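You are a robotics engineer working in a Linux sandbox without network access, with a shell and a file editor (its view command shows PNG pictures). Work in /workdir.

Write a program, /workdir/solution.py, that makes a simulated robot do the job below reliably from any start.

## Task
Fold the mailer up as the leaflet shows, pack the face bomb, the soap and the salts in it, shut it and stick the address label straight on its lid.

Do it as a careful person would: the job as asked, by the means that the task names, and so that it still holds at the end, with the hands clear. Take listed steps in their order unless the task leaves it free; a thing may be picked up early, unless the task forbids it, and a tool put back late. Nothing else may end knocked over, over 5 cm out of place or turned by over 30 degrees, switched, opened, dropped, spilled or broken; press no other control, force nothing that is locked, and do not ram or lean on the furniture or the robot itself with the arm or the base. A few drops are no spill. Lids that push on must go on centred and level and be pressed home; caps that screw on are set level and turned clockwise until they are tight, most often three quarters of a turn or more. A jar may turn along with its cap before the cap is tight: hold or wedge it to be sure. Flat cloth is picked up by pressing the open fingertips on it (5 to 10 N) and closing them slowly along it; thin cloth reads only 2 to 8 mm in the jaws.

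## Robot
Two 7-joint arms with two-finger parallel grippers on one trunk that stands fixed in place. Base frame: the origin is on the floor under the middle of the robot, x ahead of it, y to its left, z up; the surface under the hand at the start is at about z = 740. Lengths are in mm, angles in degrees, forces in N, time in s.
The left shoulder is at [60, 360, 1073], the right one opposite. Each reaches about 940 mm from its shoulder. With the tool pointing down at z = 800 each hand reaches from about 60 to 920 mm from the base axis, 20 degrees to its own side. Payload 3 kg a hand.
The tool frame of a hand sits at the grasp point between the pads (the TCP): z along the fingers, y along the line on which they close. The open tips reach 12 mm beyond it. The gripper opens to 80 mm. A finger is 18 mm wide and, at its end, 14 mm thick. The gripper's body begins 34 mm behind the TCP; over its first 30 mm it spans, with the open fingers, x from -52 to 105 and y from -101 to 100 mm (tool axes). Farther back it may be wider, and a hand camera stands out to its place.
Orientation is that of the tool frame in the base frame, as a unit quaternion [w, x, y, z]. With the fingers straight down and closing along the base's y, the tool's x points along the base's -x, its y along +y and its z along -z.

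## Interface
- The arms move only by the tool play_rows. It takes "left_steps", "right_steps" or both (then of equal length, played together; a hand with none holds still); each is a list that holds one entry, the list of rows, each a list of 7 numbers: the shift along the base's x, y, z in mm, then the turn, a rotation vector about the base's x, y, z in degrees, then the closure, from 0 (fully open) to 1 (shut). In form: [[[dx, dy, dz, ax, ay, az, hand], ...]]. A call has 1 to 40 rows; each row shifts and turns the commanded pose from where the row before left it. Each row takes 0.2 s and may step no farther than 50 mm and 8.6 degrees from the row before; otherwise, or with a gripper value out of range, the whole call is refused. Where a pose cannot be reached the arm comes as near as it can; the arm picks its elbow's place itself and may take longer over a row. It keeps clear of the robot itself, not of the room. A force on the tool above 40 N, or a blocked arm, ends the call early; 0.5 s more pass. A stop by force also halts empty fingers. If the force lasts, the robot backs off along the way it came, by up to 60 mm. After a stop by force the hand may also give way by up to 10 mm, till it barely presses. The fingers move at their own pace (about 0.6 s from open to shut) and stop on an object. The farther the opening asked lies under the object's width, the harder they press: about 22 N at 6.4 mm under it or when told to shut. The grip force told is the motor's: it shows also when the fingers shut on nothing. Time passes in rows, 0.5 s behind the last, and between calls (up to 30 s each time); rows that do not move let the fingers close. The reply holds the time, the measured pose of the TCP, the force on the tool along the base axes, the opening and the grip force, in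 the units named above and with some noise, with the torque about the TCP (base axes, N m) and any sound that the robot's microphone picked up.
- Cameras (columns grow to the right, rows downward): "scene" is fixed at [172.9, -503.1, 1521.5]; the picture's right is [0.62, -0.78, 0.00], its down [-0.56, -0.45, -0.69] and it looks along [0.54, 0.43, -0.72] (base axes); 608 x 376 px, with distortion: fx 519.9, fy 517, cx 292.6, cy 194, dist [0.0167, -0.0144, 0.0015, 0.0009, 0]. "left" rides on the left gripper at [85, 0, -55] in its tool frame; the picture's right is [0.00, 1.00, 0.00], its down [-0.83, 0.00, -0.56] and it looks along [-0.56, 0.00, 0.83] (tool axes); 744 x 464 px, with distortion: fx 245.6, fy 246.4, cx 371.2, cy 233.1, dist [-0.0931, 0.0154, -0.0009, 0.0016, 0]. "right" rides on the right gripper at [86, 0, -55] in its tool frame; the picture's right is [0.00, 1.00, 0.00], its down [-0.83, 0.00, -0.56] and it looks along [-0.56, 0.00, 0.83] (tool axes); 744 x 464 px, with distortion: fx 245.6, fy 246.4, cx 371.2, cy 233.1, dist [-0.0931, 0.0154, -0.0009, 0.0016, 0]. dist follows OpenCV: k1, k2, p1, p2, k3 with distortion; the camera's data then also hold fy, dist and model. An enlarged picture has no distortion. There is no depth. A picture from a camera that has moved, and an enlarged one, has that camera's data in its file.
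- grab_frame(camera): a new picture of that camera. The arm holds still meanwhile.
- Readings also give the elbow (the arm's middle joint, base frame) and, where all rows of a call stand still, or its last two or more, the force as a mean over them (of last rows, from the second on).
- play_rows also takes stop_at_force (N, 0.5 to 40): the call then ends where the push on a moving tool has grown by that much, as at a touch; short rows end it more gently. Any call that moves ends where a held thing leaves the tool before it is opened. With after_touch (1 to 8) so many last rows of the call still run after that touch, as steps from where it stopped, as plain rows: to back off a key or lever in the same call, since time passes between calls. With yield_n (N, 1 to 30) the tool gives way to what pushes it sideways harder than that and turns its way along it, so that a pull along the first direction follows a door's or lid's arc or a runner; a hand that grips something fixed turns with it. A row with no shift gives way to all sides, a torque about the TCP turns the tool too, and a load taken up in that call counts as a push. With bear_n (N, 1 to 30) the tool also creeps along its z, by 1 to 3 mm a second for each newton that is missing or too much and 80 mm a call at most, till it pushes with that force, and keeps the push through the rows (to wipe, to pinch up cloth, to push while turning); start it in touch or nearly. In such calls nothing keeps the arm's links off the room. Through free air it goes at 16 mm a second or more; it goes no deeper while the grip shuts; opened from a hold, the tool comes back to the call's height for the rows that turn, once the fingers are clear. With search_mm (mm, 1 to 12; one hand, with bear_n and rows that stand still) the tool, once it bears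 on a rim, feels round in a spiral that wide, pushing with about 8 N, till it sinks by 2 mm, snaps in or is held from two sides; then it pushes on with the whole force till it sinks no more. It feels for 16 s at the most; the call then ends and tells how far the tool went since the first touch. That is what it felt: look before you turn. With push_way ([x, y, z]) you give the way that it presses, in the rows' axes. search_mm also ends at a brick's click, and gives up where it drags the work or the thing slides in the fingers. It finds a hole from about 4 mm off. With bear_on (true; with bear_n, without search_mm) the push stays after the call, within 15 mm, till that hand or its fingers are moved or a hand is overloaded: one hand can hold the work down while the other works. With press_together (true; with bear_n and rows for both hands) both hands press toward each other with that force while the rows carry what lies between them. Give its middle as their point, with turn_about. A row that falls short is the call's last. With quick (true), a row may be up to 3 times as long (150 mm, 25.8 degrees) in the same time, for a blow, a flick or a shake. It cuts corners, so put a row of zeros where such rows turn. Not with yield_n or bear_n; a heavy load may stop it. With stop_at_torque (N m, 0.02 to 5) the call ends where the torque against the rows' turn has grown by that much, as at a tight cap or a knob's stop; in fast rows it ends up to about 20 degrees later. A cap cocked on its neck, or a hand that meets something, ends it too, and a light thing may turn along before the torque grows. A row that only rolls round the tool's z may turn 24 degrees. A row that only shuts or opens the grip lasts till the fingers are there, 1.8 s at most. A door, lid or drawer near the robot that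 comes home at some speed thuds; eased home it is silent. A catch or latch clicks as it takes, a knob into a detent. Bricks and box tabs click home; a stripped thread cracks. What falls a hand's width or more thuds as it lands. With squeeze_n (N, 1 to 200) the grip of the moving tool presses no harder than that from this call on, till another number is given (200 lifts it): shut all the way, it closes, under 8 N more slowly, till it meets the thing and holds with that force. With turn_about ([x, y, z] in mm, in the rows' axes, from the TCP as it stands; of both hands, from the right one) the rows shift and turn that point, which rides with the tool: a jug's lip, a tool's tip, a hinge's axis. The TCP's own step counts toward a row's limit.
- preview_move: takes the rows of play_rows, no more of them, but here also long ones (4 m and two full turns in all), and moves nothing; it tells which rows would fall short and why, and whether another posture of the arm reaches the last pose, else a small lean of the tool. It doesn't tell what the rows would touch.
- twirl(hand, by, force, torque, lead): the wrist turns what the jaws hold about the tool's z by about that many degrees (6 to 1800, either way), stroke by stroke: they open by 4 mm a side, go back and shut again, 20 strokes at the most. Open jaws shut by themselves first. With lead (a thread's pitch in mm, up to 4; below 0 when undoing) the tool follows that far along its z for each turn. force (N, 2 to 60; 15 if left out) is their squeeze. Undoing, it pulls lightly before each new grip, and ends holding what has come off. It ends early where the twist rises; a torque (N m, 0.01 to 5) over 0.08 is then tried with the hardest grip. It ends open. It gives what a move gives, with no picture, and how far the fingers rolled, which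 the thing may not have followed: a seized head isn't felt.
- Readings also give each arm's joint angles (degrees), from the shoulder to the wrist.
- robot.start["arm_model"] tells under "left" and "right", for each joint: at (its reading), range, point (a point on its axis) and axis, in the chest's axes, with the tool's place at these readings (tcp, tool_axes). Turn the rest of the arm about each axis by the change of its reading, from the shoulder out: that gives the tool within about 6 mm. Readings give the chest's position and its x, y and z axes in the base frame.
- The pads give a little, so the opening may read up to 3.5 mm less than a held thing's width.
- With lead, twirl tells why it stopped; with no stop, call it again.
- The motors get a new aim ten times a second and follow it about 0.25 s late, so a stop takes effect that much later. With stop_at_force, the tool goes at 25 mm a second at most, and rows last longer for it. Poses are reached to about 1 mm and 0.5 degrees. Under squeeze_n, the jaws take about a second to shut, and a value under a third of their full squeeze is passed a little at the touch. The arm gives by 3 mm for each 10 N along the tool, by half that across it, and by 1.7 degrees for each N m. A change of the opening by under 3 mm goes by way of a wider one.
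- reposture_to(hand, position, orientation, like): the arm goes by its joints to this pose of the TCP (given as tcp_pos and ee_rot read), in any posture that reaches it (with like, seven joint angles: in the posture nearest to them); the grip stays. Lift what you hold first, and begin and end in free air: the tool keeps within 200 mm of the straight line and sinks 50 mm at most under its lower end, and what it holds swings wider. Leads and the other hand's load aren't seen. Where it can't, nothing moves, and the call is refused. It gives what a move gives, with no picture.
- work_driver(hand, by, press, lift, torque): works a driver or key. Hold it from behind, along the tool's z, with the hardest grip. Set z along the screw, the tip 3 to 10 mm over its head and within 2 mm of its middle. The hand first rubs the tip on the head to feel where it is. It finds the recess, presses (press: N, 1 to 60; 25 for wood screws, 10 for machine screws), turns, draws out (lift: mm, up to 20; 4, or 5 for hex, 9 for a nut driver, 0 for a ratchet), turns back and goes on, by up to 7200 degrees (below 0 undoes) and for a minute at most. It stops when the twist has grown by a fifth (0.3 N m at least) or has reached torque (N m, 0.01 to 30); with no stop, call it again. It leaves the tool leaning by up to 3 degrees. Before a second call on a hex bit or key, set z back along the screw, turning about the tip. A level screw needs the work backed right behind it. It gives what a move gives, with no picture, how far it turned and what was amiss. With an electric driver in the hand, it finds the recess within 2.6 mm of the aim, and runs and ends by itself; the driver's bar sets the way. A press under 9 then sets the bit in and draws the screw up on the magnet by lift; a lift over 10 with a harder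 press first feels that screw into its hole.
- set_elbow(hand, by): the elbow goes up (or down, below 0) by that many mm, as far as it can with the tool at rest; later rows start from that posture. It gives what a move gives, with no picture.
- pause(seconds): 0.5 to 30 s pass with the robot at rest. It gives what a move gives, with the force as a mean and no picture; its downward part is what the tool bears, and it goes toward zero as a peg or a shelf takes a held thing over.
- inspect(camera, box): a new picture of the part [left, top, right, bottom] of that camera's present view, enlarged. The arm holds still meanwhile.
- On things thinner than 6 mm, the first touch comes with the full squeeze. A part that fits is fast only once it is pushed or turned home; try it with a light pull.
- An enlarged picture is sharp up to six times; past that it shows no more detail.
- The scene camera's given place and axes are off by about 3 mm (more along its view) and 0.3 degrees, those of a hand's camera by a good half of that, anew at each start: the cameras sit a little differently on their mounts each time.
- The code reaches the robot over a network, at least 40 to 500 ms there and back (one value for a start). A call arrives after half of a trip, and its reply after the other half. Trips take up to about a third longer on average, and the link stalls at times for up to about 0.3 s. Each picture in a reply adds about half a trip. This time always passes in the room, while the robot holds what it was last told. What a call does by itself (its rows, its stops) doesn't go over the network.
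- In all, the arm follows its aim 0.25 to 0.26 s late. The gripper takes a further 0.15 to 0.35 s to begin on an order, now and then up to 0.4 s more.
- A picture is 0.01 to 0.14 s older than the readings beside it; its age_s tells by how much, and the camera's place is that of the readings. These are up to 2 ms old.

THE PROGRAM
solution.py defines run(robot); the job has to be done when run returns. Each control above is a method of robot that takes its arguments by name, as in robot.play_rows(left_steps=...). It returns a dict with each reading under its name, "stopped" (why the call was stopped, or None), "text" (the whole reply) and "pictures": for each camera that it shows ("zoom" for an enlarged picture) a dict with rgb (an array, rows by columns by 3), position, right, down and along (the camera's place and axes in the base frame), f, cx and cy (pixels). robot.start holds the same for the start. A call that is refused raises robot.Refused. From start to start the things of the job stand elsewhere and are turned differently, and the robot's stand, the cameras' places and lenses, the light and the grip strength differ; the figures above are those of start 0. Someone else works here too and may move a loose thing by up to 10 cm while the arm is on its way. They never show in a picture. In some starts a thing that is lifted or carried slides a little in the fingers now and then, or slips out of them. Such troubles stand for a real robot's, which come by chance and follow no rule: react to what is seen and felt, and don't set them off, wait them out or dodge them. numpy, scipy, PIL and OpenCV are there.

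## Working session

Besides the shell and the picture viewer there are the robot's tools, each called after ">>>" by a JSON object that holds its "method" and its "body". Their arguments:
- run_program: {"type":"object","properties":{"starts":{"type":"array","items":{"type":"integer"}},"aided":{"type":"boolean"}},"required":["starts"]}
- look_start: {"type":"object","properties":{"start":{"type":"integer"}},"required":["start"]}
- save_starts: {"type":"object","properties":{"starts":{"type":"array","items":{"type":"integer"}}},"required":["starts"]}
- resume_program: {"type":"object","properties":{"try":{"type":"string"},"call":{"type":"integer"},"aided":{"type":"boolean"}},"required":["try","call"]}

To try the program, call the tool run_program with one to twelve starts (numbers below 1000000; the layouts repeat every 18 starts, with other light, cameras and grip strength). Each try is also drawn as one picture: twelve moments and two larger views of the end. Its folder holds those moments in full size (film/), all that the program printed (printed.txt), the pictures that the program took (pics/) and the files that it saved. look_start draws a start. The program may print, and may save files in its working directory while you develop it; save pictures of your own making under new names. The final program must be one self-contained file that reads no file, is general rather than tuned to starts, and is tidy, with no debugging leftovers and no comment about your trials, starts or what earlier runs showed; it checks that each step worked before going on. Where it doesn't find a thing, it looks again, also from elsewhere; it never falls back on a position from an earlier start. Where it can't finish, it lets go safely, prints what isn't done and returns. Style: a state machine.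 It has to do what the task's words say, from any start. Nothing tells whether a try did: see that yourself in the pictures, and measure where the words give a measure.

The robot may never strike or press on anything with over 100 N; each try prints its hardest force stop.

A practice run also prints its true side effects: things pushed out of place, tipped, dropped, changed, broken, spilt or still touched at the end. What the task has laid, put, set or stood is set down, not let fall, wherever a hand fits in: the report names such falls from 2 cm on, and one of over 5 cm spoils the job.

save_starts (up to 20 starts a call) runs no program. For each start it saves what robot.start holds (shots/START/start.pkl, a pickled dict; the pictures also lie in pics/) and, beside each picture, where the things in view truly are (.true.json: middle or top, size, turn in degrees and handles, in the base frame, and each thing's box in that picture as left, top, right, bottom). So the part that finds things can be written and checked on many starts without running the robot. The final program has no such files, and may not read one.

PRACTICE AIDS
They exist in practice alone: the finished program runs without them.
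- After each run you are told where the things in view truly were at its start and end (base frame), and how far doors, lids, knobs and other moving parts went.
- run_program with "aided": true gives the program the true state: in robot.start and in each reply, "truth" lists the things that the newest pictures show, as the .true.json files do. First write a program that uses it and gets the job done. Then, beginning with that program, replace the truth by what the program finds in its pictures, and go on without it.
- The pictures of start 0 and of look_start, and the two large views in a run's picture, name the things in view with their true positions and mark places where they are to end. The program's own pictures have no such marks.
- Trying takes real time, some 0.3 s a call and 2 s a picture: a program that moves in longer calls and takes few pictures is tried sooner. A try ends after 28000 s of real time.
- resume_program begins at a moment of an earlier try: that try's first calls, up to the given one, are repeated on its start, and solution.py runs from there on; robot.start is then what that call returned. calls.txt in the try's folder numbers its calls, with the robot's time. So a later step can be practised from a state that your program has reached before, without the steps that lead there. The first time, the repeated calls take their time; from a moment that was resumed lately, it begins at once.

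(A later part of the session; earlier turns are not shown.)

>>> {"method": "run_program", "body": {"starts": [110,111,112,113,114,115,116,117], "aided": true}}

```text
start 110: the program ran to its end; ended at 892 s after 396 calls; force stops 1, the hardest at 40 N; side effects: none; picture: runs/077_start110/film.png
truly, at the start (base frame, mm): mailer middle [587.0, -70.0, 741.0], turned -89.0 degrees; face bomb middle [751.0, 298.0, 756.0], turned 121.0 degrees; mailer inside top [591.0, -70.0, 743.0], turned -89.0 degrees; soap middle [749.0, 213.0, 754.0], turned 179.0 degrees; salts middle [747.0, 128.0, 755.0], turned 179.0 degrees; address label middle [622.0, -423.0, 815.0], turned -57.0 degrees; mailer left inner wall middle [582.0, 121.0, 741.0], turned to 0.0 degrees (shut 90.0, open 0.0); mailer left wall top middle [583.0, 89.0, 741.0], turned to 0.0 degrees (shut 90.0, open 0.0); order pan middle [749.0, 213.0, 745.0], turned 179.0 degrees; mailer right front ear middle [509.0, -191.0, 741.0], turned to -0.0 degrees (shut 90.0, open 0.0); mailer left outer wall middle [584.0, 57.0, 741.0], turned to -0.0 degrees (shut 90.0, open 0.0); mailer right outer wall middle [590.0, -198.0, 741.0], turned to -0.0 degrees (shut 90.0, open 0.0); mailer right wall top middle [591.0, -230.0, 741.0], turned to 0.0 degrees (shut 90.0, open 0.0); mailer left back ear middle [666.0, 50.0, 741.0], turned to 0.0 degrees (shut 90.0, open 0.0); mailer right inner wall middle [592.0, -262.0, 741.0], turned to 0.0 degrees (shut 90.0, open 0.0); mailer left front ear middle [502.0, 46.0, 741.0], turned to -0.0 degrees (shut 90.0, open 0.0)
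truly, at the end (base frame, mm): address label middle [540.0, -108.0, 799.0], turned -99.0 degrees; mailer left wall top middle [555.0, -12.0, 800.0], turned to 81.2 degrees (shut 90.0, open 0.0); mailer right wall top middle [525.0, -200.0, 800.0], turned to 80.7 degrees (shut 90.0, open 0.0); mailer left front ear middle [523.0, -7.0, 771.0], turned to 89.4 degrees (shut 90.0, open 0.0); mailer right front ear middle [493.0, -195.0, 771.0], turned to 89.4 degrees (shut 90.0, open 0.0); mailer left lid wing middle [555.0, -21.0, 776.0], turned to 91.1 degrees (shut 90.0, open 0.0); mailer right lid wing middle [527.0, -192.0, 776.0], turned to 90.5 degrees (shut 90.0, open 0.0); mailer left outer wall middle [556.0, -9.0, 771.0], turned to 89.6 degrees (shut 90.0, open 0.0); mailer right outer wall middle [525.0, -203.0, 771.0], turned to 89.6 degrees (shut 90.0, open 0.0); mailer left inner wall middle [555.0, -16.0, 772.0], turned to 98.0 degrees (shut 90.0, open 0.0); mailer right inner wall middle [526.0, -196.0, 772.0], turned to 98.5 degrees (shut 90.0, open 0.0); mailer lid middle [540.0, -106.0, 797.0], turned to 91.2 degrees (shut 90.0, open 0.0); mailer front wall middle [485.0, -97.0, 770.0], turned to 85.6 degrees (shut 90.0, open 0.0); mailer tuck flap middle [489.0, -98.0, 769.0], turned to 88.2 degrees (shut 90.0, open 0.0); mailer back wall middle [593.0, -115.0, 771.0], turned to 91.3 degrees (shut 90.0, open 0.0); label feeder middle [658.0, -400.0, 777.0], turned -57.0 degrees
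truly, parts that move: mailer left inner wall turns from 90 (shut) to 0 (open) degrees: 0 at the start, 0 to 110.1 on the way, 98 at the end; mailer left wall top turns from 90 (shut) to 0 (open) degrees: 0 at the start, -0.9 to 94 on the way, 81.2 at the end; mailer right front ear turns from 90 (shut) to 0 (open) degrees: -0 at the start, -27 to 155.3 on the way, 89.4 at the end; mailer left outer wall turns from 90 (shut) to 0 (open) degrees: -0 at the start, -0.1 to 90.4 on the way, 89.6 at the end; mailer right outer wall turns from 90 (shut) to 0 (open) degrees: -0 at the start, -0 to 90.3 on the way, 89.6 at the end; mailer right wall top turns from 90 (shut) to 0 (open) degrees: 0 at the start, 0 to 95.2 on the way, 80.7 at the end; mailer left back ear turns from 90 (shut) to 0 (open) degrees: 0 at the start, -23.5 to 150.1 on the way, 89.5 at the end; mailer right inner wall turns from 90 (shut) to 0 (open) degrees: 0 at the start, 0 to 110.4 on the way, 98.5 at the end

start 111: the program ran to its end; ended at 940 s after 382 calls; force stops 1, the hardest at 40 N; side effects: none; picture: runs/077_start111/film.png
truly, at the start (base frame, mm): mailer middle [588.0, -59.0, 741.0], turned -57.0 degrees; face bomb middle [619.0, 423.0, 756.0], turned 99.0 degrees; mailer inside top [591.0, -56.0, 743.0], turned -57.0 degrees; soap middle [586.0, 345.0, 754.0], turned 157.0 degrees; salts middle [552.0, 267.0, 755.0], turned 157.0 degrees; address label middle [654.0, -380.0, 815.0], turned -117.0 degrees; mailer right front ear middle [585.0, -203.0, 741.0], turned to -0.0 degrees (shut 90.0, open 0.0); mailer right outer wall middle [658.0, -165.0, 741.0], turned to -0.0 degrees (shut 90.0, open 0.0); mailer right wall top middle [676.0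, -192.0, 741.0], turned to 0.0 degrees (shut 90.0, open 0.0); order pan middle [586.0, 345.0, 745.0], turned 157.0 degrees; mailer right inner wall middle [693.0, -219.0, 741.0], turned to 0.0 degrees (shut 90.0, open 0.0); mailer front wall middle [519.0, -104.0, 741.0], turned to 0.0 degrees (shut 90.0, open 0.0); mailer right back ear middle [721.0, -113.0, 741.0], turned to 0.0 degrees (shut 90.0, open 0.0); label feeder middle [692.0, -399.0, 777.0], turned -117.0 degrees; mailer back wall middle [658.0, -13.0, 741.0], turned to -0.0 degrees (shut 90.0, open 0.0); mailer left front ear middle [455.0, -4.0, 741.0], turned to -0.0 degrees (shut 90.0, open 0.0)
truly, at the end (base frame, mm): address label middle [538.0, -47.0, 799.0], turned -94.0 degrees; mailer right wall top middle [529.0, -138.0, 800.0], turned to 80.0 degrees (shut 90.0, open 0.0); mailer left wall top middle [543.0, 52.0, 800.0], turned to 79.2 degrees (shut 90.0, open 0.0); mailer right front ear middle [497.0, -135.0, 771.0], turned to 89.5 degrees (shut 90.0, open 0.0); mailer left front ear middle [511.0, 55.0, 771.0], turned to 89.5 degrees (shut 90.0, open 0.0); mailer right lid wing middle [530.0, -129.0, 776.0], turned to 92.1 degrees (shut 90.0, open 0.0); mailer left lid wing middle [543.0, 44.0, 776.0], turned to 91.4 degrees (shut 90.0, open 0.0); mailer right outer wall middle [529.0, -141.0, 771.0], turned to 89.6 degrees (shut 90.0, open 0.0); mailer left outer wall middle [544.0, 56.0, 771.0], turned to 89.6 degrees (shut 90.0, open 0.0); mailer right inner wall middle [529.0, -134.0, 772.0], turned to 99.2 degrees (shut 90.0, open 0.0); mailer left inner wall middle [543.0, 49.0, 772.0], turned to 100.0 degrees (shut 90.0, open 0.0); mailer lid middle [536.0, -43.0, 797.0],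 turned to 91.2 degrees (shut 90.0, open 0.0); mailer front wall middle [480.0, -38.0, 770.0], turned to 85.7 degrees (shut 90.0, open 0.0); mailer tuck flap middle [485.0, -39.0, 769.0], turned to 88.2 degrees (shut 90.0, open 0.0); mailer back wall middle [589.0, -47.0, 771.0], turned to 91.3 degrees (shut 90.0, open 0.0); order pan middle [586.0, 345.0, 745.0], turned 157.0 degrees
truly, parts that move: mailer right front ear turns from 90 (shut) to 0 (open) degrees: -0 at the start, -24.6 to 155.3 on the way, 89.5 at the end; mailer right outer wall turns from 90 (shut) to 0 (open) degrees: -0 at the start, -0 to 90.3 on the way, 89.6 at the end; mailer right wall top turns from 90 (shut) to 0 (open) degrees: 0 at the start, 0 to 95.1 on the way, 80 at the end; mailer right inner wall turns from 90 (shut) to 0 (open) degrees: 0 at the start, 0 to 109.6 on the way, 99.2 at the end; mailer front wall turns from 90 (shut) to 0 (open) degrees: 0 at the start, 0 to 145.2 on the way, 85.7 at the end; mailer right back ear turns from 90 (shut) to 0 (open) degrees: 0 at the start, -11.1 to 146.3 on the way, 89.5 at the end; mailer back wall turns from 90 (shut) to 0 (open) degrees: -0 at the start, -0 to 146.5 on the way, 91.3 at the end; mailer left front ear turns from 90 (shut) to 0 (open) degrees: -0 at the start, -24.6 to 154.2 on the way, 89.5 at the end

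start 112: the program ran to its end; ended at 962 s after 350 calls; force stops 1, the hardest at 40 N; side effects: none; picture: runs/077_start112/film.png
truly, at the start (base frame, mm): mailer middle [578.0, -73.0, 741.0], turned -105.0 degrees; face bomb middle [866.0, 281.0, 756.0], turned 34.0 degrees; mailer inside top [581.0, -74.0, 743.0], turned -105.0 degrees; soap middle [781.0, 278.0, 754.0], turned 92.0 degrees; salts middle [696.0, 275.0, 755.0], turned 92.0 degrees; address label middle [679.0, -375.0, 815.0], turned -57.0 degrees; mailer right outer wall middle [544.0, -196.0, 741.0], turned to -0.0 degrees (shut 90.0, open 0.0); mailer right wall top middle [536.0, -227.0, 741.0], turned to 0.0 degrees (shut 90.0, open 0.0); mailer right inner wall middle [527.0, -258.0, 741.0], turned to 0.0 degrees (shut 90.0, open 0.0); mailer right front ear middle [468.0, -166.0, 741.0], turned to -0.0 degrees (shut 90.0, open 0.0); mailer right back ear middle [625.0, -209.0, 741.0], turned to 0.0 degrees (shut 90.0, open 0.0); mailer front wall middle [498.0, -51.0, 741.0], turned to 0.0 degrees (shut 90.0, open 0.0); mailer back wall middle [658.0, -95.0, 741.0], turned to -0.0 degrees (shut 90.0, open 0.0); mailer right lid wing middle [709.0, -221.0, 741.0], turned to 0.0 degrees (shut 90.0, open 0.0); label feeder middle [715.0, -351.0, 777.0], turned -57.0 degrees; order pan middle [781.0, 278.0, 745.0], turned 92.0 degrees
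truly, at the end (base frame, mm): address label middle [542.0, -16.0, 799.0], turned -94.0 degrees; mailer right wall top middle [534.0, -110.0, 800.0], turned to 81.6 degrees (shut 90.0, open 0.0); mailer left wall top middle [547.0, 80.0, 800.0], turned to 82.3 degrees (shut 90.0, open 0.0); mailer right front ear middle [502.0, -108.0, 771.0], turned to 89.4 degrees (shut 90.0, open 0.0); mailer left front ear middle [515.0, 82.0, 771.0], turned to 89.4 degrees (shut 90.0, open 0.0); mailer right lid wing middle [537.0, -101.0, 776.0], turned to 92.7 degrees (shut 90.0, open 0.0); mailer left lid wing middle [549.0, 71.0, 776.0], turned to 92.6 degrees (shut 90.0, open 0.0); mailer right outer wall middle [534.0, -113.0, 771.0], turned to 89.6 degrees (shut 90.0, open 0.0); mailer left outer wall middle [547.0, 83.0, 771.0], turned to 89.5 degrees (shut 90.0, open 0.0); mailer right inner wall middle [535.0, -106.0, 772.0], turned to 97.6 degrees (shut 90.0, open 0.0); mailer left inner wall middle [547.0, 76.0, 772.0], turned to 96.9 degrees (shut 90.0, open 0.0); mailer lid middle [543.0, -15.0, 797.0], turned to 92.9 degrees (shut 90.0, open 0.0); mailer front wall middle [485.0, -11.0, 770.0], turned to 85.7 degrees (shut 90.0, open 0.0); mailer tuck flap middle [490.0, -12.0, 769.0], turned to 86.3 degrees (shut 90.0, open 0.0); mailer back wall middle [595.0, -19.0, 771.0], turned to 89.6 degrees (shut 90.0, open 0.0); label feeder middle [715.0, -351.0, 777.0], turned -57.0 degrees
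truly, parts that move: mailer right outer wall turns from 90 (shut) to 0 (open) degrees: -0 at the start, -0 to 90.4 on the way, 89.6 at the end; mailer right wall top turns from 90 (shut) to 0 (open) degrees: 0 at the start, 0 to 94.9 on the way, 81.6 at the end; mailer right inner wall turns from 90 (shut) to 0 (open) degrees: 0 at the start, 0 to 109.6 on the way, 97.6 at the end; mailer right front ear turns from 90 (shut) to 0 (open) degrees: -0 at the start, -27.9 to 152.8 on the way, 89.4 at the end; mailer right back ear turns from 90 (shut) to 0 (open) degrees: 0 at the start, -10.3 to 145.6 on the way, 89.5 at the end; mailer front wall turns from 90 (shut) to 0 (open) degrees: 0 at the start, 0 to 147 on the way, 85.7 at the end; mailer back wall turns from 90 (shut) to 0 (open) degrees: -0 at the start, -0 to 146.2 on the way, 89.6 at the end; mailer right lid wing turns from 90 (shut) to 0 (open) degrees: 0 at the start, 0 to 158.3 on the way, 92.7 at the end

start 113: the program ran to its end; ended at 870 s after 379 calls; force stops 0; side effects: none; picture: runs/077_start113/film.png
truly, at the start (base frame, mm): mailer middle [599.0, -133.0, 741.0], turned -102.0 degrees; face bomb middle [751.0, 243.0, 756.0], turned 43.0 degrees; mailer inside top [603.0, -134.0, 743.0], turned -102.0 degrees; soap middle [667.0, 227.0, 754.0], turned 101.0 degrees; salts middle [584.0, 211.0, 755.0], turned 101.0 degrees; address label middle [693.0, -411.0, 815.0], turned -75.0 degrees; mailer right back ear middle [653.0, -266.0, 741.0], turned to 0.0 degrees (shut 90.0, open 0.0); mailer right outer wall middle [571.0, -257.0, 741.0], turned to -0.0 degrees (shut 90.0, open 0.0); mailer right wall top middle [565.0, -289.0, 741.0], turned to 0.0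 degrees (shut 90.0, open 0.0); mailer right inner wall middle [558.0, -320.0, 741.0], turned to 0.0 degrees (shut 90.0, open 0.0); label feeder middle [734.0, -400.0, 777.0], turned -75.0 degrees; mailer right lid wing middle [737.0, -274.0, 741.0], turned to 0.0 degrees (shut 90.0, open 0.0); mailer right front ear middle [494.0, -231.0, 741.0], turned to -0.0 degrees (shut 90.0, open 0.0); mailer back wall middle [680.0, -151.0, 741.0], turned to -0.0 degrees (shut 90.0, open 0.0); order pan middle [667.0, 227.0, 745.0], turned 101.0 degrees; mailer lid middle [759.0, -168.0, 741.0], turned to -0.0 degrees (shut 90.0, open 0.0)
truly, at the end (base frame, mm): address label middle [543.0, -80.0, 799.0], turned -97.0 degrees; mailer left wall top middle [552.0, 18.0, 800.0], turned to 87.6 degrees (shut 90.0, open 0.0); mailer right wall top middle [528.0, -171.0, 800.0], turned to 81.7 degrees (shut 90.0, open 0.0); mailer left front ear middle [520.0, 22.0, 771.0], turned to 89.4 degrees (shut 90.0, open 0.0); mailer right front ear middle [496.0, -166.0, 771.0], turned to 89.4 degrees (shut 90.0, open 0.0); mailer left lid wing middle [551.0, 9.0, 776.0], turned to 93.8 degrees (shut 90.0, open 0.0); mailer left outer wall middle [552.0, 22.0, 771.0], turned to 89.5 degrees (shut 90.0, open 0.0); mailer right lid wing middle [530.0, -162.0, 776.0], turned to 91.5 degrees (shut 90.0, open 0.0); mailer left inner wall middle [551.0, 15.0, 771.0], turned to 91.7 degrees (shut 90.0, open 0.0); mailer right outer wall middle [528.0, -174.0, 771.0], turned to 89.6 degrees (shut 90.0, open 0.0); mailer right inner wall middle [529.0, -167.0, 772.0], turned to 97.5 degrees (shut 90.0, open 0.0); mailer lid middle [540.0, -76.0, 797.0], turned to 91.2 degrees (shut 90.0,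 open 0.0); mailer front wall middle [484.0, -69.0, 770.0], turned to 85.4 degrees (shut 90.0, open 0.0); mailer tuck flap middle [489.0, -70.0, 769.0], turned to 88.2 degrees (shut 90.0, open 0.0); mailer back wall middle [593.0, -83.0, 771.0], turned to 91.3 degrees (shut 90.0, open 0.0); order pan middle [667.0, 227.0, 745.0], turned 101.0 degrees
truly, parts that move: mailer right back ear turns from 90 (shut) to 0 (open) degrees: 0 at the start, -11.6 to 144.4 on the way, 89.5 at the end; mailer right outer wall turns from 90 (shut) to 0 (open) degrees: -0 at the start, -0 to 90 on the way, 89.6 at the end; mailer right wall top turns from 90 (shut) to 0 (open) degrees: 0 at the start, 0 to 93.6 on the way, 81.7 at the end; mailer right inner wall turns from 90 (shut) to 0 (open) degrees: 0 at the start, 0 to 109.9 on the way, 97.5 at the end; mailer right lid wing turns from 90 (shut) to 0 (open) degrees: 0 at the start, 0 to 157.8 on the way, 91.5 at the end; mailer right front ear turns from 90 (shut) to 0 (open) degrees: -0 at the start, -26.7 to 156.5 on the way, 89.4 at the end; mailer back wall turns from 90 (shut) to 0 (open) degrees: -0 at the start, -0 to 146.9 on the way, 91.3 at the end; mailer lid turns from 90 (shut) to 0 (open) degrees: -0 at the start, -33.4 to 91.2 on the way, 91.2 at the end

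start 114: the program ran to its end; ended at 913 s after 362 calls; force stops 0; side effects: none; picture: runs/077_start114/film.png
truly, at the start (base frame, mm): mailer middle [495.0, -125.0, 741.0], turned -81.0 degrees; face bomb middle [431.0, 201.0, 756.0], turned -147.0 degrees; mailer inside top [499.0, -125.0, 743.0], turned -81.0 degrees; soap middle [516.0, 202.0, 754.0], turned -90.0 degrees; salts middle [601.0, 203.0, 755.0], turned -89.0 degrees; address label middle [633.0, -490.0, 815.0], turned -119.0 degrees; mailer right back ear middle [593.0, -230.0, 741.0], turned to 0.0 degrees (shut 90.0, open 0.0); mailer right lid wing middle [674.0, -207.0, 741.0], turned to 0.0 degrees (shut 90.0, open 0.0); mailer right outer wall middle [514.0, -251.0, 741.0], turned to -0.0 degrees (shut 90.0, open 0.0); mailer right wall top middle [519.0, -283.0, 741.0], turned to 0.0 degrees (shut 90.0, open 0.0); mailer right inner wall middle [524.0, -315.0, 741.0], turned to 0.0 degrees (shut 90.0, open 0.0); mailer back wall middle [577.0, -113.0, 741.0], turned to -0.0 degrees (shut 90.0, open 0.0); mailer lid middle [657.0, -100.0, 741.0], turned to -0.0 degrees (shut 90.0, open 0.0); order pan middle [516.0, 202.0, 745.0], turned -89.0 degrees; mailer right front ear middle [432.0, -255.0, 741.0], turned to -0.0 degrees (shut 90.0, open 0.0); mailer tuck flap middle [734.0, -89.0, 741.0], turned to -0.0 degrees (shut 90.0, open 0.0)
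truly, at the end (base frame, mm): address label middle [541.0, -79.0, 799.0], turned -98.0 degrees; mailer right wall top middle [526.0, -172.0, 800.0], turned to 81.6 degrees (shut 90.0, open 0.0); mailer left wall top middle [551.0, 16.0, 800.0], turned to 80.0 degrees (shut 90.0, open 0.0); mailer right front ear middle [493.0, -168.0, 771.0], turned to 89.4 degrees (shut 90.0, open 0.0); mailer left front ear middle [519.0, 21.0, 771.0], turned to 89.5 degrees (shut 90.0, open 0.0); mailer left lid wing middle [551.0, 8.0, 776.0], turned to 91.3 degrees (shut 90.0, open 0.0); mailer right lid wing middle [528.0, -163.0, 776.0], turned to 94.4 degrees (shut 90.0, open 0.0); mailer right outer wall middle [525.0, -176.0, 771.0], turned to 89.6 degrees (shut 90.0, open 0.0); mailer left outer wall middle [552.0, 19.0, 771.0], turned to 89.6 degrees (shut 90.0, open 0.0); mailer left inner wall middle [551.0, 12.0, 772.0], turned to 99.1 degrees (shut 90.0, open 0.0); mailer right inner wall middle [526.0, -169.0, 772.0], turned to 97.6 degrees (shut 90.0, open 0.0); mailer lid middle [539.0, -78.0, 797.0], turned to 91.3 degrees (shut 90.0, open 0.0); mailer front wall middle [483.0, -71.0, 770.0], turned to 85.5 degrees (shut 90.0, open 0.0); mailer tuck flap middle [487.0, -71.0, 769.0], turned to 88.1 degrees (shut 90.0, open 0.0); order pan middle [516.0, 202.0, 745.0], turned -89.0 degrees; mailer back wall middle [591.0, -85.0, 771.0], turned to 91.2 degrees (shut 90.0, open 0.0)
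truly, parts that move: mailer right back ear turns from 90 (shut) to 0 (open) degrees: 0 at the start, -11.6 to 147.4 on the way, 89.5 at the end; mailer right lid wing turns from 90 (shut) to 0 (open) degrees: 0 at the start, 0 to 161.7 on the way, 94.4 at the end; mailer right outer wall turns from 90 (shut) to 0 (open) degrees: -0 at the start, -0 to 90.1 on the way, 89.6 at the end; mailer right wall top turns from 90 (shut) to 0 (open) degrees: 0 at the start, 0 to 97.1 on the way, 81.6 at the end; mailer right inner wall turns from 90 (shut) to 0 (open) degrees: 0 at the start, 0 to 101.5 on the way, 97.6 at the end; mailer back wall turns from 90 (shut) to 0 (open) degrees: -0 at the start, -0 to 146.9 on the way, 91.2 at the end; mailer lid turns from 90 (shut) to 0 (open) degrees: -0 at the start, -30.2 to 91.3 on the way, 91.3 at the end; mailer right front ear turns from 90 (shut) to 0 (open) degrees: -0 at the start, -27.9 to 154.9 on the way, 89.4 at the end

start 115: the program ran to its end; ended at 910 s after 367 calls; force stops 0; side effects: none; picture: runs/077_start115/film.png
truly, at the start (base frame, mm): mailer middle [611.0, -170.0, 741.0], turned -7.0 degrees; face bomb middle [647.0, 221.0, 756.0], turned 21.0 degrees; mailer inside top [612.0, -166.0, 743.0], turned -7.0 degrees; soap middle [564.0, 238.0, 754.0], turned 79.0 degrees; salts middle [481.0, 254.0, 755.0], turned 79.0 degrees; address label middle [517.0, -415.0, 815.0], turned -63.0 degrees; mailer front wall middle [601.0, -252.0, 741.0], turned to 0.0 degrees (shut 90.0, open 0.0); label feeder middle [556.0, -395.0, 777.0], turned -63.0 degrees; mailer left front ear middle [483.0, -236.0, 741.0], turned to -0.0 degrees (shut 90.0, open 0.0); mailer right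 front ear middle [719.0, -266.0, 741.0], turned to -0.0 degrees (shut 90.0, open 0.0); mailer left outer wall middle [485.0, -154.0, 741.0], turned to -0.0 degrees (shut 90.0, open 0.0); order pan middle [564.0, 238.0, 745.0], turned 79.0 degrees; mailer back wall middle [622.0, -88.0, 741.0], turned to -0.0 degrees (shut 90.0, open 0.0); mailer right outer wall middle [738.0, -186.0, 741.0], turned to -0.0 degrees (shut 90.0, open 0.0); mailer left wall top middle [453.0, -150.0, 741.0], turned to 0.0 degrees (shut 90.0, open 0.0); mailer right wall top middle [770.0, -190.0, 741.0], turned to 0.0 degrees (shut 90.0, open 0.0)
truly, at the end (base frame, mm): address label middle [537.0, -32.0, 799.0], turned -97.0 degrees; mailer right wall top middle [527.0, -127.0, 800.0], turned to 85.6 degrees (shut 90.0, open 0.0); mailer left wall top middle [552.0, 62.0, 800.0], turned to 80.9 degrees (shut 90.0, open 0.0); mailer right front ear middle [495.0, -123.0, 771.0], turned to 89.4 degrees (shut 90.0, open 0.0); mailer left front ear middle [520.0, 66.0, 771.0], turned to 89.4 degrees (shut 90.0, open 0.0); mailer right lid wing middle [528.0, -119.0, 776.0], turned to 91.3 degrees (shut 90.0, open 0.0); mailer left lid wing middle [551.0, 53.0, 776.0], turned to 92.1 degrees (shut 90.0, open 0.0); mailer right outer wall middle [526.0, -130.0, 771.0], turned to 89.5 degrees (shut 90.0, open 0.0); mailer left outer wall middle [552.0, 65.0, 771.0], turned to 89.6 degrees (shut 90.0, open 0.0); mailer left inner wall middle [551.0, 58.0, 772.0], turned to 98.3 degrees (shut 90.0, open 0.0); mailer right inner wall middle [527.0, -123.0, 772.0], turned to 93.6 degrees (shut 90.0, open 0.0); mailer lid middle [539.0, -33.0, 797.0], turned to 91.2 degrees (shut 90.0, open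 0.0); mailer front wall middle [484.0, -25.0, 770.0], turned to 85.7 degrees (shut 90.0, open 0.0); mailer tuck flap middle [488.0, -26.0, 769.0], turned to 88.2 degrees (shut 90.0, open 0.0); order pan middle [564.0, 238.0, 745.0], turned 79.0 degrees; mailer back wall middle [592.0, -40.0, 771.0], turned to 91.3 degrees (shut 90.0, open 0.0)
truly, parts that move: mailer front wall turns from 90 (shut) to 0 (open) degrees: 0 at the start, 0 to 151.2 on the way, 85.7 at the end; mailer left front ear turns from 90 (shut) to 0 (open) degrees: -0 at the start, -46 to 151.2 on the way, 89.4 at the end; mailer right front ear turns from 90 (shut) to 0 (open) degrees: -0 at the start, -46 to 153.6 on the way, 89.4 at the end; mailer left outer wall turns from 90 (shut) to 0 (open) degrees: -0 at the start, -0 to 90.4 on the way, 89.6 at the end; mailer back wall turns from 90 (shut) to 0 (open) degrees: -0 at the start, -0.1 to 146 on the way, 91.3 at the end; mailer right outer wall turns from 90 (shut) to 0 (open) degrees: -0 at the start, -0 to 90.1 on the way, 89.5 at the end; mailer left wall top turns from 90 (shut) to 0 (open) degrees: 0 at the start, -0.9 to 91.3 on the way, 80.9 at the end; mailer right wall top turns from 90 (shut) to 0 (open) degrees: 0 at the start, 0 to 91.6 on the way, 85.6 at the end

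start 116: the program ran to its end; ended at 827 s after 348 calls; force stops 1, the hardest at 40 N; side effects: none; picture: runs/077_start116/film.png
truly, at the start (base frame, mm): mailer middle [567.0, 37.0, 741.0], turned -93.0 degrees; face bomb middle [444.0, 461.0, 756.0], turned 155.0 degrees; mailer inside top [571.0, 37.0, 743.0], turned -93.0 degrees; soap middle [490.0, 389.0, 754.0], turned -147.0 degrees; salts middle [536.0, 317.0, 755.0], turned -147.0 degrees; address label middle [574.0, -268.0, 815.0], turned -117.0 degrees; order pan middle [490.0, 389.0, 745.0], turned -147.0 degrees; mailer right front ear middle [479.0, -77.0, 741.0], turned to -0.0 degrees (shut 90.0, open 0.0); mailer right wall top middle [558.0, -122.0, 741.0], turned to 0.0 degrees (shut 90.0, open 0.0); mailer right outer wall middle [560.0, -90.0, 741.0], turned to -0.0 degrees (shut 90.0, open 0.0); mailer right inner wall middle [556.0, -154.0, 741.0], turned to 0.0 degrees (shut 90.0, open 0.0); mailer left inner wall middle [578.0, 229.0, 741.0], turned to 0.0 degrees (shut 90.0, open 0.0); mailer right back ear middle [642.0, -86.0, 741.0], turned to 0.0 degrees (shut 90.0, open 0.0); mailer left wall top middle [576.0, 197.0, 741.0], turned to 0.0 degrees (shut 90.0, open 0.0); label feeder middle [612.0, -287.0, 777.0], turned -117.0 degrees; mailer front wall middle [484.0, 42.0, 741.0], turned to 0.0 degrees (shut 90.0, open 0.0)
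truly, at the end (base frame, mm): mailer middle [531.0, 0.0, 741.0], turned -94.0 degrees; address label middle [532.0, 1.0, 799.0], turned -95.0 degrees; mailer right wall top middle [524.0, -95.0, 800.0], turned to 82.4 degrees (shut 90.0, open 0.0); mailer left wall top middle [538.0, 95.0, 800.0], turned to 87.3 degrees (shut 90.0, open 0.0); mailer right front ear middle [492.0, -92.0, 771.0], turned to 89.4 degrees (shut 90.0, open 0.0); mailer left front ear middle [506.0, 97.0, 771.0], turned to 89.4 degrees (shut 90.0, open 0.0); mailer left lid wing middle [539.0, 86.0, 776.0], turned to 92.1 degrees (shut 90.0, open 0.0); mailer right lid wing middle [526.0, -86.0, 776.0], turned to 92.6 degrees (shut 90.0, open 0.0); mailer left outer wall middle [538.0, 98.0, 771.0], turned to 89.5 degrees (shut 90.0, open 0.0); mailer right outer wall middle [524.0, -98.0, 771.0], turned to 89.6 degrees (shut 90.0, open 0.0); mailer right inner wall middle [524.0, -91.0, 772.0], turned to 96.8 degrees (shut 90.0, open 0.0); mailer left inner wall middle [538.0, 91.0, 771.0], turned to 92.0 degrees (shut 90.0, open 0.0); mailer lid middle [532.0, 0.0, 797.0], turned to 92.2 degrees (shut 90.0, open 0.0); mailer front wall middle [475.0, 4.0, 770.0], turned to 85.7 degrees (shut 90.0, open 0.0); mailer tuck flap middle [480.0, 4.0, 769.0], turned to 87.2 degrees (shut 90.0, open 0.0); mailer back wall middle [585.0, -4.0, 771.0], turned to 90.3 degrees (shut 90.0, open 0.0)
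truly, parts that move: mailer right front ear turns from 90 (shut) to 0 (open) degrees: -0 at the start, -27.9 to 151.5 on the way, 89.4 at the end; mailer right wall top turns from 90 (shut) to 0 (open) degrees: 0 at the start, 0 to 96.2 on the way, 82.4 at the end; mailer right outer wall turns from 90 (shut) to 0 (open) degrees: -0 at the start, -0 to 90.3 on the way, 89.6 at the end; mailer right inner wall turns from 90 (shut) to 0 (open) degrees: 0 at the start, 0 to 99.4 on the way, 96.8 at the end; mailer left inner wall turns from 90 (shut) to 0 (open) degrees: 0 at the start, 0 to 103.5 on the way, 92 at the end; mailer right back ear turns from 90 (shut) to 0 (open) degrees: 0 at the start, -10.6 to 146.2 on the way, 89.5 at the end; mailer left wall top turns from 90 (shut) to 0 (open) degrees: 0 at the start, -0.9 to 94.6 on the way, 87.3 at the end; mailer front wall turns from 90 (shut) to 0 (open) degrees: 0 at the start, 0 to 146.7 on the way, 85.7 at the end

start 117: the program ran to its end; ended at 842 s after 366 calls; force stops 3, the hardest at 40 N; side effects: none; picture: runs/077_start117/film.png
truly, at the start (base frame, mm): mailer middle [499.0, 41.0, 741.0], turned -56.0 degrees; face bomb middle [522.0, 293.0, 756.0], turned -40.0 degrees; mailer inside top [503.0, 43.0, 743.0], turned -56.0 degrees; soap middle [496.0, 374.0, 754.0], turned 18.0 degrees; salts middle [470.0, 455.0, 755.0], turned 18.0 degrees; address label middle [593.0, -341.0, 815.0], turned -125.0 degrees; order pan middle [496.0, 374.0, 745.0], turned 18.0 degrees; mailer left inner wall middle [391.0, 199.0, 741.0], turned to 0.0 degrees (shut 90.0, open 0.0); mailer left back ear middle [500.0, 185.0, 741.0], turned to 0.0 degrees (shut 90.0,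 open 0.0); mailer left wall top middle [409.0, 173.0, 741.0], turned to 0.0 degrees (shut 90.0, open 0.0); mailer left outer wall middle [427.0, 146.0, 741.0], turned to -0.0 degrees (shut 90.0, open 0.0); mailer left lid wing middle [574.0, 223.0, 741.0], turned to 0.0 degrees (shut 90.0, open 0.0); mailer front wall middle [431.0, -6.0, 741.0], turned to 0.0 degrees (shut 90.0, open 0.0); mailer left front ear middle [365.0, 93.0, 741.0], turned to -0.0 degrees (shut 90.0, open 0.0); mailer right front ear middle [499.0, -103.0, 741.0], turned to -0.0 degrees (shut 90.0, open 0.0); mailer back wall middle [568.0, 88.0, 741.0], turned to -0.0 degrees (shut 90.0, open 0.0)
truly, at the end (base frame, mm): address label middle [539.0, -15.0, 799.0], turned -91.0 degrees; mailer left wall top middle [546.0, 81.0, 800.0], turned to 81.8 degrees (shut 90.0, open 0.0); mailer right wall top middle [530.0, -108.0, 800.0], turned to 81.3 degrees (shut 90.0, open 0.0); mailer left front ear middle [513.0, 84.0, 771.0], turned to 89.4 degrees (shut 90.0, open 0.0); mailer right front ear middle [497.0, -106.0, 771.0], turned to 89.4 degrees (shut 90.0, open 0.0); mailer left lid wing middle [546.0, 73.0, 776.0], turned to 90.6 degrees (shut 90.0, open 0.0); mailer right lid wing middle [532.0, -100.0, 776.0], turned to 92.2 degrees (shut 90.0, open 0.0); mailer left outer wall middle [546.0, 85.0, 771.0], turned to 89.6 degrees (shut 90.0, open 0.0); mailer left inner wall middle [545.0, 78.0, 772.0], turned to 97.4 degrees (shut 90.0, open 0.0); mailer right outer wall middle [529.0, -112.0, 771.0], turned to 89.6 degrees (shut 90.0, open 0.0); mailer right inner wall middle [530.0, -105.0, 772.0], turned to 97.9 degrees (shut 90.0, open 0.0); mailer lid middle [539.0, -14.0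, 797.0], turned to 92.0 degrees (shut 90.0, open 0.0); mailer front wall middle [482.0, -9.0, 770.0], turned to 85.6 degrees (shut 90.0, open 0.0); mailer tuck flap middle [487.0, -9.0, 769.0], turned to 87.4 degrees (shut 90.0, open 0.0); mailer back wall middle [591.0, -18.0, 771.0], turned to 90.6 degrees (shut 90.0, open 0.0); order pan middle [496.0, 374.0, 745.0], turned 18.0 degrees
truly, parts that move: mailer left inner wall turns from 90 (shut) to 0 (open) degrees: 0 at the start, 0 to 107.7 on the way, 97.4 at the end; mailer left back ear turns from 90 (shut) to 0 (open) degrees: 0 at the start, -25.8 to 152.1 on the way, 89.5 at the end; mailer left wall top turns from 90 (shut) to 0 (open) degrees: 0 at the start, -0.8 to 89.2 on the way, 81.8 at the end; mailer left outer wall turns from 90 (shut) to 0 (open) degrees: -0 at the start, -0.2 to 90.4 on the way, 89.6 at the end; mailer left lid wing turns from 90 (shut) to 0 (open) degrees: 0 at the start, 0 to 155.8 on the way, 90.6 at the end; mailer front wall turns from 90 (shut) to 0 (open) degrees: 0 at the start, 0 to 146.1 on the way, 85.6 at the end; mailer left front ear turns from 90 (shut) to 0 (open) degrees: -0 at the start, -27.2 to 153.9 on the way, 89.4 at the end; mailer right front ear turns from 90 (shut) to 0 (open) degrees: -0 at the start, -27.2 to 153.9 on the way, 89.4 at the end
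```

```bash
cd /workdir; ./log 77 s | cut -c1-2600
```

```text
>> 077_start110
|survey@0 |place blank@15  ;|front crease@24 F=-1 ;F=8 ;|front wall@47 [68 JOLT l r4] F=87 feL=-11 feR=-12 ;|back crease@76  ;rock=0? B=23? (-5,1,0);|back wall@97 B=86? rock=0? lid=2 flap=-1 beL=-11 beR=-10 ;|right ears@113  ;B=76 beR=86? feR=90 lid=0 ;|left ears@126  ; ;B=75 beL=91? feL=91 lid=0 ;|left wall@145 B=87 lid=-0 ;oL=38 tL=6 iL=10 ;[168 click, click] B=86 oL=89? lid=-2 ;|right wall@172  ; ;oR=38 tR=11 iR=6 ;[196 click, click] B=86 oR=90? lid=-1 ;|open lid@202 lid=-17 ;|face bomb@208  ;!218 DEV seen [-3.  0.  0.]  ;|soap@228  ;!237 DEV seen None  ;|salts@247  ;!255 DEV seen [-0.  1.  0.] !258 salts: the salts does not sit in the jaws |recover@258  ;|salts@268  ;!280 salts: the salts has moved |recover@280  ;|salts@283  ;!291 DEV seen [0. 5. 0.]  ;|left wing@301  (2,-1,-0);lid=-2 wgL=92 ;|right wing@312  ; ;lid=1 wgR=91 (2,1,0);|flap@327 lid=-8? flap=49 ;|shut lid@335 lid=93? ;lid=93? ;|peel label@362 |lay label@367 !369 DEV slip [-0.6  3. ] 0 |press label@374 lid=94? ;t=892 cpu=95
>> 077_start111
|survey@0 |place blank@15  ; ;|front crease@34 F=0 ;F=9 ;|front wall@57 [78 JOLT l r4] F=86 feL=-10 feR=-10 ;|back crease@86  ;rock=0? B=23? (-4,0,0);|back wall@106 B=87? rock=0? lid=2 flap=-1 beL=-12 beR=-11 ;|right ears@119  ;B=78 beR=86? feR=89 lid=-2 ;|left ears@133  ; ;B=76 beL=91? feL=90 lid=-1 ;|left wall@150 B=88 lid=-0 ;oL=39 tL=12 iL=4(true 9) ;[172 click, click] B=86 oL=89? lid=-1 ;|right wall@177  ; ;oR=37 tR=12 iR=6(true 10) ;[199 click, click] B=87 oR=94? lid=-1 ;|open lid@206 lid=-19(true -15) ;|face bomb@212  ;!221 DEV seen [-2.  1.  0.]  ;|soap@231  ;!239 DEV seen None !245 soap: the soap does not sit in the jaws |recover@245  ;|soap@252  ;!260 DEV seen None  ;|salts@270  ;!279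 DEV seen [ 1. -1.  0.]  ;|left wing@289  ;lid=-1 wgL=91 ;|right wing@301  ; ;lid=-0 wgR=93 ;|flap@315 lid=-8? flap=50 ;|shut lid@322 lid=87? ;lid=87? ;|peel label@349 |lay label@354 !356 DEV slip [-1.2  3. ] 0 |press label@361 lid=87? ;t=939 cpu=94
>> 077_start112
|survey@0 |place blank@21  ;|front crease@30 F=-1 ;[49 JOLT l r3] F=8 ;|front wall@57 F=87 feL=-12 feR=-12 ;|back crease@82  ;rock=0? B=23? (-4,1,-0);|back wall@102 B=86? rock=0? lid=2 flap=-1 beL=-11 beR=-11 ;|right ears@115  ;B=76 beR=87? feR=89 lid=1 ;|left ears@129  ; ;B=74 beL=89? feL=91 lid=0 ;|left wall@146 B=88 lid=-2 ;oL=37 tL=8 iL=10 ;[161 click, click] B=86 oL=88? lid=-2 ;|right wall@168  ; ;oR=40 tR=9 iR=6 ;[190 click, click] B=86 oR=90? lid=-0 ;|open lid@197 lid=-17 ;|face bomb@203  ;!212 DEV seen [-1.  0.  0.]  ;|soap@222  ;!230 DEV seen None  ;|salts@240  ;!248 DEV seen [-1. -2.  0.]  ;|left wing@258  (3,-0,-0);lid=0 wgL=95 ;|right wing@268  ; ;lid=2 wgR=95 (2,1,0);|flap@282 lid=-7? flap=49 ;|shut lid@289 lid=89? ;lid=89? ;|peel label@316 |lay label@321 !323 DEV slip [0.  0.6] -1 |press label@328 lid=89? ;t=960 cpu=99
>> 077_start113
|survey@0 |place blank@15  ;|front crease@24 F=1 ;F=9 ;|front wall@47 F=86 feL=-11 feR=-11 ;|back crease@72  ;rock=0? B=23? (-5,-0,-0);|back wall@93 B=87? rock=0? lid=2 flap=-1 beL=-12 beR=-12? ;|right ears@108  ;B=77 beR=86? feR=91 lid=0 ;|left ears@121  ; ;B=75 beL=93? feL=91 lid=-1 ;|left wall@141 B=88 lid=-2 ;oL=40 tL=9 iL=6 ;[172 click, click] B=87 oL=89? lid=-3 (-0,-2,-0);|right wall@180  ; ;oR=38 tR=11 iR=4(true 9) ;[212 click, click] B=86 oR=92? lid=-1 ;|open lid@216 lid=-17 ;|face bomb@222  ;!233 DEV seen [-3.  0.  0.]  ;|soap@243  ;!253 DEV seen [1. 0. 0.]  ;|salts@263  ;!272 DEV seen [0. 0. 0.]  ;|left wing@282  (1,-3,0);lid=1 wgL=95 (1,-3,-0);|right wing@294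  ; ;lid=3(true -2) wgR=96(true 92) ;|flap@310 lid=-4? flap=47 ;|shut lid@318 lid=89? (0,-2,-0);lid=88? (-0,-2,-0);|peel label@345 |lay label@350 !352 DEV slip [1.2 3. ] 0 |press label@357 lid=89? ;t=870 cpu=99
>> 077_start114
|survey@0 |place blank@15  ;|front crease@24 F=-2 ;F=8 ;|front wall@48 F=87 feL=-11 feR=-13 ;|back crease@75  ;rock=0? B=23? (-5,1,0);|back wall@96 B=87? rock=0? lid=2 flap=-0 beL=-12 beR=-12 ;|right ears@111  ;B=77 beR=88? feR=91 lid=1 ;|left ears@125  ; ;B=74 beL=91? feL=91 lid=1 ;|left wall@145 B=88 lid=-1 ;oL=38 tL=9 iL=7 ;[168 click, click] B=87 oL=89? lid=-2 ;|right wall@174  ; ;oR=40(true 36) tR=8 iR=6 ;[193 click, click] B=86 oR=89? lid=-2 ;|open lid@201 lid=-19(true -13) ;|face bomb@207  ;!218 DEV seen [-3.  1.  0.]  ;|soap@228  ;!237 DEV seen None  ;|salts@247  ;!255 DEV seen [ 0. -1.  0.]  ;|left wing@265  (3,-0,-0);lid=-1 wgL=93 ;|right wing@276  ; ;lid=0 wgR=95 (2,2,0);|flap@292 lid=-8? flap=50 ;|shut lid@300 lid=93? ;lid=93? ;|peel label@328 |lay label@333 !335 DEV slip [-0.6  3. ] 0 |press label@340 lid=94? ;t=912 cpu=102
>> 077_start115
|survey@0 |place blank@15  ; ; ;|front crease@46 F=-0 ;F=7 ;|front wall@69 F=89 feL=-22 feR=-24 ;|back crease@92  ;rock=0? B=21? (-4,1,0);|back wall@111 B=86? rock=0? lid=2 flap=-1 beL=-11 beR=-11 ;|right ears@126  ;B=75 beR=86? feR=89 lid=1 ;|left ears@140  ; ;B=74 beL=91? feL=89 lid=0 ;|left wall@160 B=87 lid=-1 ;oL=38 tL=10 iL=6 ;[182 click, click] B=85 oL=89? lid=-2 ;|right wall@187  ; ;oR=35 tR=19(true 14) iR=2(true 13) (-1,-2,0);[207 click, click] B=87 oR=91? lid=-3 ;|open lid@214 lid=-18 ;|face bomb@219  ;!228 DEV seen [-3.  0.  0.]  ;|soap@238  ;!246 DEV seen None  ;|salts@256  ;!264 DEV seen [ 0. -2.  0.]  ;|left wing@274  (3,-1,-0);lid=-1 wgL=94 (2,-1,-1);|right wing@284  ; (2,1,0);lid=0 wgR=92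 ;|flap@298 lid=-8? flap=49 ;|shut lid@306 lid=88? ;lid=87? (-3,-0,0);|peel label@333 |lay label@338 !340 DEV slip [-0.6  5.4] 0 |press label@345 lid=87? (-2,0,0);t=909 cpu=104
>> 077_start116
|survey@0 |place blank@15 [20 JOLT l r3]  ;|front crease@26 F=-1 ;F=7 ;|front wall@48 F=87 feL=-11 feR=-11 ;|back crease@72  ;rock=0? B=22? (-4,1,-0);|back wall@90 B=86? rock=0? lid=2 flap=-1 beL=-12 beR=-11 ;|right ears@103  ;B=75 beR=87? feR=87 lid=1 ;|left ears@117  ; ;B=75 beL=91? feL=90 lid=-0 ;|left wall@135 B=88 lid=-1 ;oL=37 tL=11 iL=7 ;[151 click, click] B=87 oL=89 lid=-3 ;|right wall@157  ; ;oR=41 tR=13 iR=-0(true 9) ;[177 click, click] B=86 oR=91? lid=-1 ;|open lid@184  ;lid=-18 ;|face bomb@194  ;!204 DEV seen [-1.  0.  0.]  ;|soap@214  ;!223 DEV seen None  ;|salts@233  ;!242 DEV seen [-1. -2.  0.]  ;|left wing@252  (2,-1,-0);lid=-1 wgL=94 (1,-2,-1);|right wing@262  ; ;lid=1 wgR=93 (2,1,-0);|flap@276  (2,1,0);lid=-6? flap=49 ;|shut lid@287 lid=88? ;lid=88? ;|peel label@314 |lay label@319 !321 DEV slip [0. 3.] 0 |press label@326 lid=91? ;t=826 cpu=109
>> 077_start117
|survey@0 |place blank@15  ;[31 JOLT l r3]  ;|front crease@36 F=-0 ;[56 JOLT l r3] [59 JOLT l r3] !59 front crease: stopped in row 3 (left hand): the force on the tool passed its limit at 40 N |recover@59 F=9 ;|front crease@68 F=9 ;|front wall@71 F=87 feL=-11 feR=-11 ;|back crease@95  ;rock=0? B=24? (-4,0,-0);|back wall@113 B=87? rock=0? lid=2 flap=-0 beL=-12 beR=-12 ;|right ears@126  ;B=76 beR=86? feR=89 lid=2 ;|left ears@140  ; ;B=75 beL=91? feL=90 lid=-0 ;|left wall@158 B=87 lid=-2 ;oL=37 tL=7 iL=11 ;[176 click, click] B=86 oL=88? lid=-4(true 0) ;|right wall@181  ; ;oR=41 tR=16(true 9) iR=-3(true 9) (1,-3,-0);[198 click, click] B=84 oR=90? lid=0 ;|open lid@205 lid=-15 ;|face bomb@211  ;!220 DEV seen [-4.  1.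  0.]  ;|soap@230  ;!238 DEV seen None  ;|salts@248  ;!257 DEV seen [-2. -1.  0.]  ;|left wing@267  (3,-1,-1);lid=1 wgL=94 ;|right wing@277  ; (2,-0,-0);lid=4(true -1) wgR=94 ;|flap@291  (2,1,0);lid=-3? flap=48 ;|shut lid@303 lid=90 ;lid=90? ;|peel label@329 [334 stopped in row 21 (right hand): the held thing left the tool] |lay label@337 !339 DEV slip [-4.2  0.2] 5 |press label@344 lid=90? ;t=841 cpu=94
```

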